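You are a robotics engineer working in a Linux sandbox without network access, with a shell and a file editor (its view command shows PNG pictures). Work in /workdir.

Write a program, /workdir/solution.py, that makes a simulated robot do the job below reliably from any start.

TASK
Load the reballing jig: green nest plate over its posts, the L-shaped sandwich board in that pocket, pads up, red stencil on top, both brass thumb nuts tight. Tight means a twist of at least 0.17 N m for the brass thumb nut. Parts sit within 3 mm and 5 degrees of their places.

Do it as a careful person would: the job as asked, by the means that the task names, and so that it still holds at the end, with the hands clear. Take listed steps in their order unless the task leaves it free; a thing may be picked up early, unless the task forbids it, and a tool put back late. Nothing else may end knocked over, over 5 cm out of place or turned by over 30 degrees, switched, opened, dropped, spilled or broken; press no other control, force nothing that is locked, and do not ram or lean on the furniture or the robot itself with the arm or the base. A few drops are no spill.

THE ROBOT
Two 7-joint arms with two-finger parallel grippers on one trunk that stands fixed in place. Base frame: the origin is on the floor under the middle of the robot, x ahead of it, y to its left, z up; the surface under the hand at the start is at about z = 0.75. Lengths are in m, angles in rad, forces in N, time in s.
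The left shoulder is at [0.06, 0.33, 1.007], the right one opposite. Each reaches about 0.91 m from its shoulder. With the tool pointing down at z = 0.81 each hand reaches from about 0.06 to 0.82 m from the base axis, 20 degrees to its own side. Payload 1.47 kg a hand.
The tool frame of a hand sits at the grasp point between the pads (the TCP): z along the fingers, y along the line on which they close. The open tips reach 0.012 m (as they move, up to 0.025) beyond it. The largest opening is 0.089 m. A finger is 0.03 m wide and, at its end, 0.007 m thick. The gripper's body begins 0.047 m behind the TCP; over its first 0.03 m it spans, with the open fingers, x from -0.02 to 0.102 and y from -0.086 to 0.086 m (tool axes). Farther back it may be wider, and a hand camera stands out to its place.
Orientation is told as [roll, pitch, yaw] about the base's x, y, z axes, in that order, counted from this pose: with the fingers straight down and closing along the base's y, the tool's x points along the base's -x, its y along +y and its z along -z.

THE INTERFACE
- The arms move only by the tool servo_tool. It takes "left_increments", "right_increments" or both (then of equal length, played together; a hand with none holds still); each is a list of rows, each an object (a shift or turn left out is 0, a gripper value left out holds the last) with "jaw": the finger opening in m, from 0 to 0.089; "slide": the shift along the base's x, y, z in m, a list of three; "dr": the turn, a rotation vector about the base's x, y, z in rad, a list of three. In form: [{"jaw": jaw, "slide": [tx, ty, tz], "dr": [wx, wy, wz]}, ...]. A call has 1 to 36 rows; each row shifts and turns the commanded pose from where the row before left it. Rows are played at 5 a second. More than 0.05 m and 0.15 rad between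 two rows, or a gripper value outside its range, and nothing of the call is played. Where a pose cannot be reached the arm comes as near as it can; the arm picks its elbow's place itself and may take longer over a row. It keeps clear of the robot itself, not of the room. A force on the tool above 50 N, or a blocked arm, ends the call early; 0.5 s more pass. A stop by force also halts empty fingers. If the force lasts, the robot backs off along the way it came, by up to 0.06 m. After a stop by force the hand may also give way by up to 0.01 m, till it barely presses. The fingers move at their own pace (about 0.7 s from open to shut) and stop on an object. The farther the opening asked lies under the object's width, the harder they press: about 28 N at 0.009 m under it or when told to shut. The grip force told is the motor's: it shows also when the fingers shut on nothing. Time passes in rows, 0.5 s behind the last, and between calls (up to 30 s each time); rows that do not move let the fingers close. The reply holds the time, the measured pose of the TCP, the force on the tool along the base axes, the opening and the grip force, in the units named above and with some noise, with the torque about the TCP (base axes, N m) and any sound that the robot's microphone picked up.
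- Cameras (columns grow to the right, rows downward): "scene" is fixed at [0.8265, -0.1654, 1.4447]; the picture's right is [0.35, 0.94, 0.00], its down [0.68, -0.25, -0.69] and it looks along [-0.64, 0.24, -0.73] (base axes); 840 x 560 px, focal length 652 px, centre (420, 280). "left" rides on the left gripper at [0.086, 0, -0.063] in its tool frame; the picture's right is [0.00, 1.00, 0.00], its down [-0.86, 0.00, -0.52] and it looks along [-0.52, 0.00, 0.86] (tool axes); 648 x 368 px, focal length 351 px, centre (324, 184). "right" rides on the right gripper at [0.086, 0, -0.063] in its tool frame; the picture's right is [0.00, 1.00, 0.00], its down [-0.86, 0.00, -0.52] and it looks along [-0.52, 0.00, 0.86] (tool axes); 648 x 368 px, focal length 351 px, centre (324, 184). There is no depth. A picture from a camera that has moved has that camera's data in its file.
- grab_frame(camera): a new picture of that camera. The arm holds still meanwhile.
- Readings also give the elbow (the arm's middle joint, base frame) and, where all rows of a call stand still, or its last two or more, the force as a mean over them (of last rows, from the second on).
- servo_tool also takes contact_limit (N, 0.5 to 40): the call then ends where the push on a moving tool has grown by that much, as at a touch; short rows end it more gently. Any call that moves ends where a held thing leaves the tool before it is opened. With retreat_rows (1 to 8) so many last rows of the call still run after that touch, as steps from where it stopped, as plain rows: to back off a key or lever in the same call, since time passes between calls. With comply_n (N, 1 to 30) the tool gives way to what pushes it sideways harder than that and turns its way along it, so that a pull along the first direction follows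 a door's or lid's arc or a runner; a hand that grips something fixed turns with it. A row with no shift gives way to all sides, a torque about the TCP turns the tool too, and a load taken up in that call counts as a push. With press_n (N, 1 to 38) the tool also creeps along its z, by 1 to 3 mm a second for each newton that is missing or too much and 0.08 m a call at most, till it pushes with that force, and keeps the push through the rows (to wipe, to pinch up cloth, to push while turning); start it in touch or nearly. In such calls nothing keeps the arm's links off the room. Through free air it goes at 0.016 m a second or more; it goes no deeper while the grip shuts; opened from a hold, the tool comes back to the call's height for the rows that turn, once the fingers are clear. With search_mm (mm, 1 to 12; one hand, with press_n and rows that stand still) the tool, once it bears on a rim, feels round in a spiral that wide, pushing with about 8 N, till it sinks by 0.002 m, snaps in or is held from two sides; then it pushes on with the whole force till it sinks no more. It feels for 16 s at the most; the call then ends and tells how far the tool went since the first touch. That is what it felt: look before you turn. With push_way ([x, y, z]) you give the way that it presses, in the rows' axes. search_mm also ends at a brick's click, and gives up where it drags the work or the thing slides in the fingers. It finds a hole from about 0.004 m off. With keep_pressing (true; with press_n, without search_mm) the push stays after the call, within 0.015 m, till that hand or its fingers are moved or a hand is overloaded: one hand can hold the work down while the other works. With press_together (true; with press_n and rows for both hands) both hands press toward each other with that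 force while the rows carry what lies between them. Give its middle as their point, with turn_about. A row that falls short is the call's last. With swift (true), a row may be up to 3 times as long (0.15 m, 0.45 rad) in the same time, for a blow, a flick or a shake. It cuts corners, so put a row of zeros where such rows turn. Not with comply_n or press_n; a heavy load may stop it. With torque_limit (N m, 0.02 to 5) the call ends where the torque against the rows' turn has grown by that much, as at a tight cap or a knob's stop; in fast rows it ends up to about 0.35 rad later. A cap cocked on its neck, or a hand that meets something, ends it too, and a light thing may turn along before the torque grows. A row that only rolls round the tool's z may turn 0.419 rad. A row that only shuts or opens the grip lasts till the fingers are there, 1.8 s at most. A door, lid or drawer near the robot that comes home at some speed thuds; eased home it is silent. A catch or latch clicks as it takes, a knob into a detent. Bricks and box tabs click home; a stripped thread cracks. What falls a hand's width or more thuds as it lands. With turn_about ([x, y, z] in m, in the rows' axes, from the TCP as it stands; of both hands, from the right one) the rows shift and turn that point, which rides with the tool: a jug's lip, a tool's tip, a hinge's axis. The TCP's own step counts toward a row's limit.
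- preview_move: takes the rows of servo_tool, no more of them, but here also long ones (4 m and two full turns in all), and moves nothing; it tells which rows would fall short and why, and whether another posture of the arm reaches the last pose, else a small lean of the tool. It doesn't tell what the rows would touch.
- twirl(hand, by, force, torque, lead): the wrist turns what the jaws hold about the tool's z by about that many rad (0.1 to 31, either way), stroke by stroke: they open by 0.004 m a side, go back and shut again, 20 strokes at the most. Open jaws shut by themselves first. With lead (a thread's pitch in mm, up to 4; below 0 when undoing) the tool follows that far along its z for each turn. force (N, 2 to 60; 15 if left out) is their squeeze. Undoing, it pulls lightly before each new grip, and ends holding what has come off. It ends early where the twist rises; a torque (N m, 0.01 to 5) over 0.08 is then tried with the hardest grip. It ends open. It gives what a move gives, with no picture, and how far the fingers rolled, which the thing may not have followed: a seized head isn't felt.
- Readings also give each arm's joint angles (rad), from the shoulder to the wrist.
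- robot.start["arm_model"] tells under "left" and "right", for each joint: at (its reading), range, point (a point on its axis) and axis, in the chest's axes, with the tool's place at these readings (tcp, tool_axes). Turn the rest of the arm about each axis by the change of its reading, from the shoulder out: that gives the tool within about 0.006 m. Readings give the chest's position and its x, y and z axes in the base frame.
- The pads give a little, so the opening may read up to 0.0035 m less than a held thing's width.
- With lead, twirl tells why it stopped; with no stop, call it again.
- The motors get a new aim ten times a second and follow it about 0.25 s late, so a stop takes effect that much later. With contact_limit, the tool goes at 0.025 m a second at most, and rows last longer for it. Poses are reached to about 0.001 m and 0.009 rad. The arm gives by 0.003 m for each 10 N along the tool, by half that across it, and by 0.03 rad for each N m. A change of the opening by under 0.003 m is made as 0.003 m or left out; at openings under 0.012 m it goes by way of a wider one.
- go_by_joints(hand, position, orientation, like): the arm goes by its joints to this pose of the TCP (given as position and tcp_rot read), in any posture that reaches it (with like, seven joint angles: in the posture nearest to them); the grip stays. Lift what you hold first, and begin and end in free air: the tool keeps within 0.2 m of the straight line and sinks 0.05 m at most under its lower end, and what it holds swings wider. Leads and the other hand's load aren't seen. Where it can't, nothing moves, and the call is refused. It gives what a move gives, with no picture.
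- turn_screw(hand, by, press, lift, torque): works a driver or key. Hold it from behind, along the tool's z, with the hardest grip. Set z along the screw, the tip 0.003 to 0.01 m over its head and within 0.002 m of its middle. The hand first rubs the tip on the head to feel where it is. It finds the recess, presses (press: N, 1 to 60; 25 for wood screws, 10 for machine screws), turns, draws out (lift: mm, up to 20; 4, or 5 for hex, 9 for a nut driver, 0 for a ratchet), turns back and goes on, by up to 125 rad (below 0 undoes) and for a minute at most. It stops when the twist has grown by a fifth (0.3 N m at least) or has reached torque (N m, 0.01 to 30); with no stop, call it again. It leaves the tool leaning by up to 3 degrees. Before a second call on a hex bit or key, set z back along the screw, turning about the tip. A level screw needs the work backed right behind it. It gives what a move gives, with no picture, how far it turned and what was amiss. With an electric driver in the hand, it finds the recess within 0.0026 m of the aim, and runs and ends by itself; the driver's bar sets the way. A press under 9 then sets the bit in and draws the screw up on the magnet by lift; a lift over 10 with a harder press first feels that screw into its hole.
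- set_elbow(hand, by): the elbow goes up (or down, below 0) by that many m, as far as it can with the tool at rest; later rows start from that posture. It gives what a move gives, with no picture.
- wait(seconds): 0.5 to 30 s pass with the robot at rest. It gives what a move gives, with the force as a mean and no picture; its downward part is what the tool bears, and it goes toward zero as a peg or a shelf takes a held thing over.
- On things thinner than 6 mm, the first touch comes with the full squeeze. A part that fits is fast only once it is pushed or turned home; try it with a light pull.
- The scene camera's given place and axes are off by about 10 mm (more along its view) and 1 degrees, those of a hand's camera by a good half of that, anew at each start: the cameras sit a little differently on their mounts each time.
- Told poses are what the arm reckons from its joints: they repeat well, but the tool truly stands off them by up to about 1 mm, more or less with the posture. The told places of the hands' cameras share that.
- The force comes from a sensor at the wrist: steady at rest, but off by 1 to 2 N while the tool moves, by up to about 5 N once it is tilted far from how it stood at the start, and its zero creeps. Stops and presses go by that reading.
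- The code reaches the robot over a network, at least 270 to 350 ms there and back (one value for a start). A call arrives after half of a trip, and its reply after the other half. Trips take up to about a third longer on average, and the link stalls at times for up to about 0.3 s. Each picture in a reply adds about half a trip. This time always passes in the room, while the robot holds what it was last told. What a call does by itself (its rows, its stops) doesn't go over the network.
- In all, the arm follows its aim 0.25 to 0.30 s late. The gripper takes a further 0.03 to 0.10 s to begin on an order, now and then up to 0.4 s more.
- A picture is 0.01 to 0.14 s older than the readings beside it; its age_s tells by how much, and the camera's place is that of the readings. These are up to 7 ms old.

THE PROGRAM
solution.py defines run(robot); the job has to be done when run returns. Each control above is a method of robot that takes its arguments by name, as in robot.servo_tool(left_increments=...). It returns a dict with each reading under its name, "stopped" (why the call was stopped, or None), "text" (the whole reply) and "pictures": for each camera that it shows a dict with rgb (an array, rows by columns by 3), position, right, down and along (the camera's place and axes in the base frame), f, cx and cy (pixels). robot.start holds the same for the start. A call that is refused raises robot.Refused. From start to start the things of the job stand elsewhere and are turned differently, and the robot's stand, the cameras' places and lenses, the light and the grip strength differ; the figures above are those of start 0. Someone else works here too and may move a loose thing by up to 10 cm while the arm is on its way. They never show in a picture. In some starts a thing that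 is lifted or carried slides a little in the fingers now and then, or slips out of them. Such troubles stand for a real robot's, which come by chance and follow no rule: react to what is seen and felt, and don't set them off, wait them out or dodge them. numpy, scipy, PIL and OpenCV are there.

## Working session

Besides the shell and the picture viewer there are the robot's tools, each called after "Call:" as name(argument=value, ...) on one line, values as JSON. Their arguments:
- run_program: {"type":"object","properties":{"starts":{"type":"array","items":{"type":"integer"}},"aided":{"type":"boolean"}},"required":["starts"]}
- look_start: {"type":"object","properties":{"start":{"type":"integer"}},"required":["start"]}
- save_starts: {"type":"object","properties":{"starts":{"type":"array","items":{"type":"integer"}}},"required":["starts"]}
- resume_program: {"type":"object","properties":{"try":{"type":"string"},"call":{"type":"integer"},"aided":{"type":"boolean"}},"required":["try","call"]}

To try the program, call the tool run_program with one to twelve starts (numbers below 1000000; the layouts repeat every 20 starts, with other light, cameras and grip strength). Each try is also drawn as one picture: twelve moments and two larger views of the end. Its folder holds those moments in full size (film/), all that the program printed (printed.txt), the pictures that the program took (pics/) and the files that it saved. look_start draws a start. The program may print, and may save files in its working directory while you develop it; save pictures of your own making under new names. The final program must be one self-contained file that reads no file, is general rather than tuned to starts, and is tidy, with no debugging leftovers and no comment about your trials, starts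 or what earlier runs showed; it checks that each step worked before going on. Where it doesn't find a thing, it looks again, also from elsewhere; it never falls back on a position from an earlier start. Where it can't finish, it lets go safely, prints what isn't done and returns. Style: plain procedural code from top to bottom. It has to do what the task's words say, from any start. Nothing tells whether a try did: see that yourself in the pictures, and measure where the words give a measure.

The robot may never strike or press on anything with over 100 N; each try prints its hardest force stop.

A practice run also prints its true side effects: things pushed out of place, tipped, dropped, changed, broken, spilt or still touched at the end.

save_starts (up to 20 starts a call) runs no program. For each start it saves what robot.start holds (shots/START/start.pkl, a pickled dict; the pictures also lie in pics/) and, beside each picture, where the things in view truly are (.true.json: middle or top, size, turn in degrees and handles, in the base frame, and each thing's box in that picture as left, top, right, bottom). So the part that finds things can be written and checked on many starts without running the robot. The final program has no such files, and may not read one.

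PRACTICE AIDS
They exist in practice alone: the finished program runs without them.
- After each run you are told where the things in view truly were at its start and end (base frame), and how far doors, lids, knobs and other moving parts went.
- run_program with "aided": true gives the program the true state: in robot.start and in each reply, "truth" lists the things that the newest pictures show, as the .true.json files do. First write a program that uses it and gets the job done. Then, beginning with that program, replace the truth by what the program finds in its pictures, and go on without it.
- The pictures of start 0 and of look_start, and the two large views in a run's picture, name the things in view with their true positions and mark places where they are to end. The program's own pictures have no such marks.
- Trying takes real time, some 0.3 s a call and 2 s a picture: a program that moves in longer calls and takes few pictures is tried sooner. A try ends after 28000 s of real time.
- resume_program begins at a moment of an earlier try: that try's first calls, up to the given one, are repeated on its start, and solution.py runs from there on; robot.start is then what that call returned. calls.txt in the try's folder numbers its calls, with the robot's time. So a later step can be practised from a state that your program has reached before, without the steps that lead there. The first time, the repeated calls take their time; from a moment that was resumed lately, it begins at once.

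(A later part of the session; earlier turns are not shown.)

View /workdir/v/boards.png

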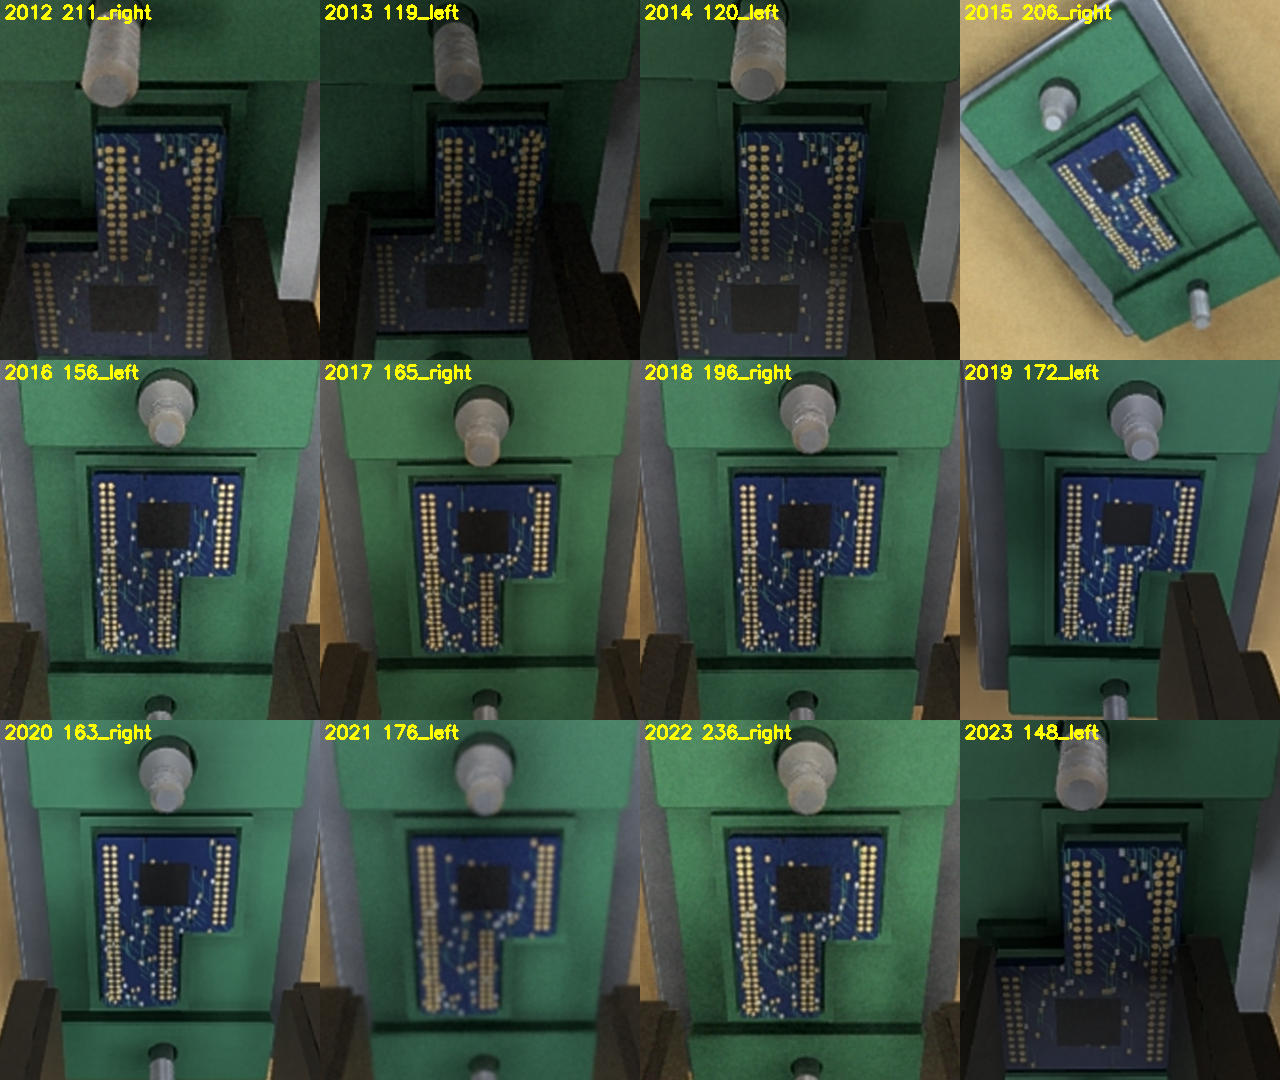

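View /workdir/runs/045_start2022/film.png

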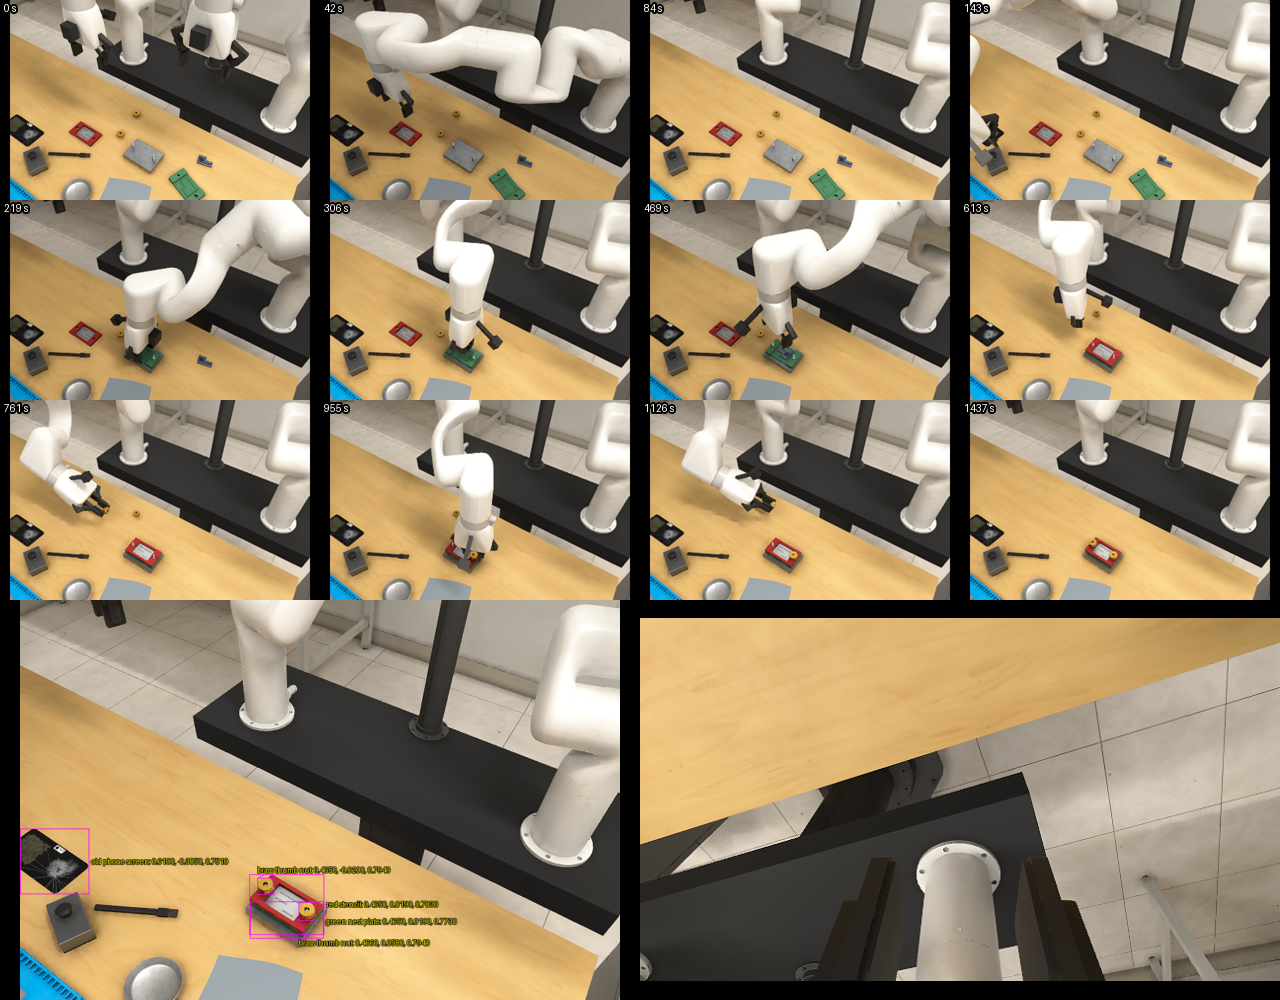

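```bash
cd /workdir; python - <<'E'
import cv2,glob,numpy as np
rows=[]
for s,n in ((2012,211),(2013,119),(2014,120),(2023,148)):
    fs=[f for f in sorted(glob.glob(f'runs/045_start{s}/pics/*.png')) if int(f.split('/')[-1][:3])>n][:2]
    r=[]
    for f in fs:
        im=cv2.imread(f); im=cv2.resize(im[30:340,170:480],(400,400),interpolation=cv2.INTER_CUBIC); cv2.putText(im,f'{s} {f.split("/")[-1][:-4]}',(4,18),0,0.6,(0,255,255),2); r.append(im)
    rows.append(np.vstack(r))
cv2.imwrite('v/boards2.png',np.hstack(rows))
E
cat runs/045_start20{12,13,14,15,16,17,18,19,20,21,22,23}/printed.txt | grep -c slipped; grep -l slipped runs/045_start*/printed.txt; grep -n '#' solution.py | cut -c1-140; grep -n 'open(\|import' solution.py
```

```text
11
runs/045_start2012/printed.txt
runs/045_start2015/printed.txt
runs/045_start2018/printed.txt
runs/045_start2019/printed.txt
runs/045_start2020/printed.txt
runs/045_start2022/printed.txt
23:# Length, width and height of each kind of thing. The shield is what an upturned board shows.
26:# The boxes that each kind of thing is made of, as two corners in mm.
36:# The height of the middle of what the fingers grip, in each kind's frame.
40:# Where each thing belongs, in the jig's frame.
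47:# ---------------------------------------------------------------- geometry
147:# ---------------------------------------------------------------- outlines
200:# The part of the board's face by whose pads it is known: half its length and width, and the L within that.
203:# Slopes to try for a thing that has fallen, as rotation vectors; a nut may lie any way up.
207:# Mixes of red, green and blue that are high on a thing and low on what lies round it.
210:# How far a fit may shift and turn a thing about its own axes.
217:# ---------------------------------------------------------------- pictures
306:        # Walls that are seen at a graze, and those of the window, are too dark to show their foot.
317:        # The rim shows no edge where the collar lies in line with it.
507:# ---------------------------------------------------------------- moving
513:# Where the left hand waits, and other places from which it may get there by its joints.
664:# ---------------------------------------------------------------- looking
669:# The views for calibrating a hand's camera: the wrist's roll, the hand's height and its offset to the side.
737:    # A view may take one end of the plate for the other, so most of them decide.
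781:# ---------------------------------------------------------------- finding things
820:            # The jig and the stencil's foil are just as grey.
1001:# ---------------------------------------------------------------- choosing a grip
1003:# Where each kind of thing can be gripped: x and y in its frame, the turn of the closing line, and its width there.
1004:# The first is the grip for seating it.
1015:# How far under the middle of a thing the finger tips reach, and how far over the bench they stay.
1018:# How much wider than a thing the fingers open, and how far they then keep from others: at ease, and in a tight spot.
1020:# Turns of the hand about its closing line.
1022:# How far the hand tilts at the most: any way, and with the camera going up.
1024:# Points on the side of the gripper that comes down as the camera goes up.
1026:# How thick a finger is, and how far above its tip.
1091:        # A hand that leans in line with its forearm makes the wrist flip over.
1132:# ---------------------------------------------------------------- picking up and setting down
1429:# ---------------------------------------------------------------- loading the jig
1433:# Twists: for each call that runs a nut down, the most that is tried on it, and what it then has to bear.
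1438:# A nut slips over its post till its underside is at this height; then the thread takes it.
1476:            # From here the hand may hide too much of the jig.
1536:        # A nut that withstands a light pull has been taken by the thread after all.
1698:    # The plates are the hardest to mistake, so they tell where to look for the rest.
9:import math
10:from itertools import product
12:import cv2
13:import numpy as np
14:from scipy.ndimage import map_coordinates
15:from scipy.spatial.transform import Rotation
```

View /workdir/v/boards2.png

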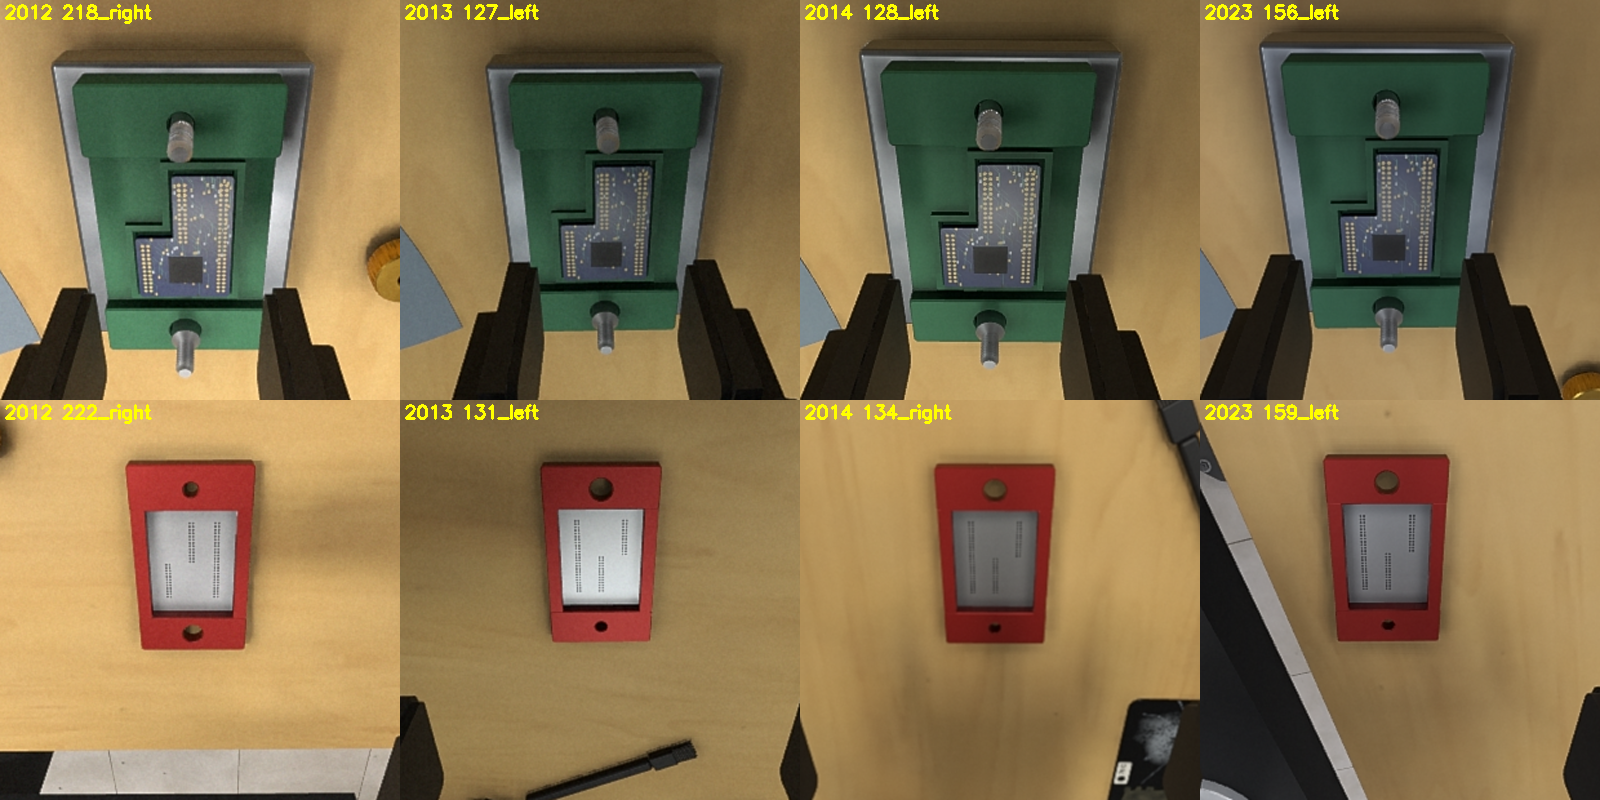

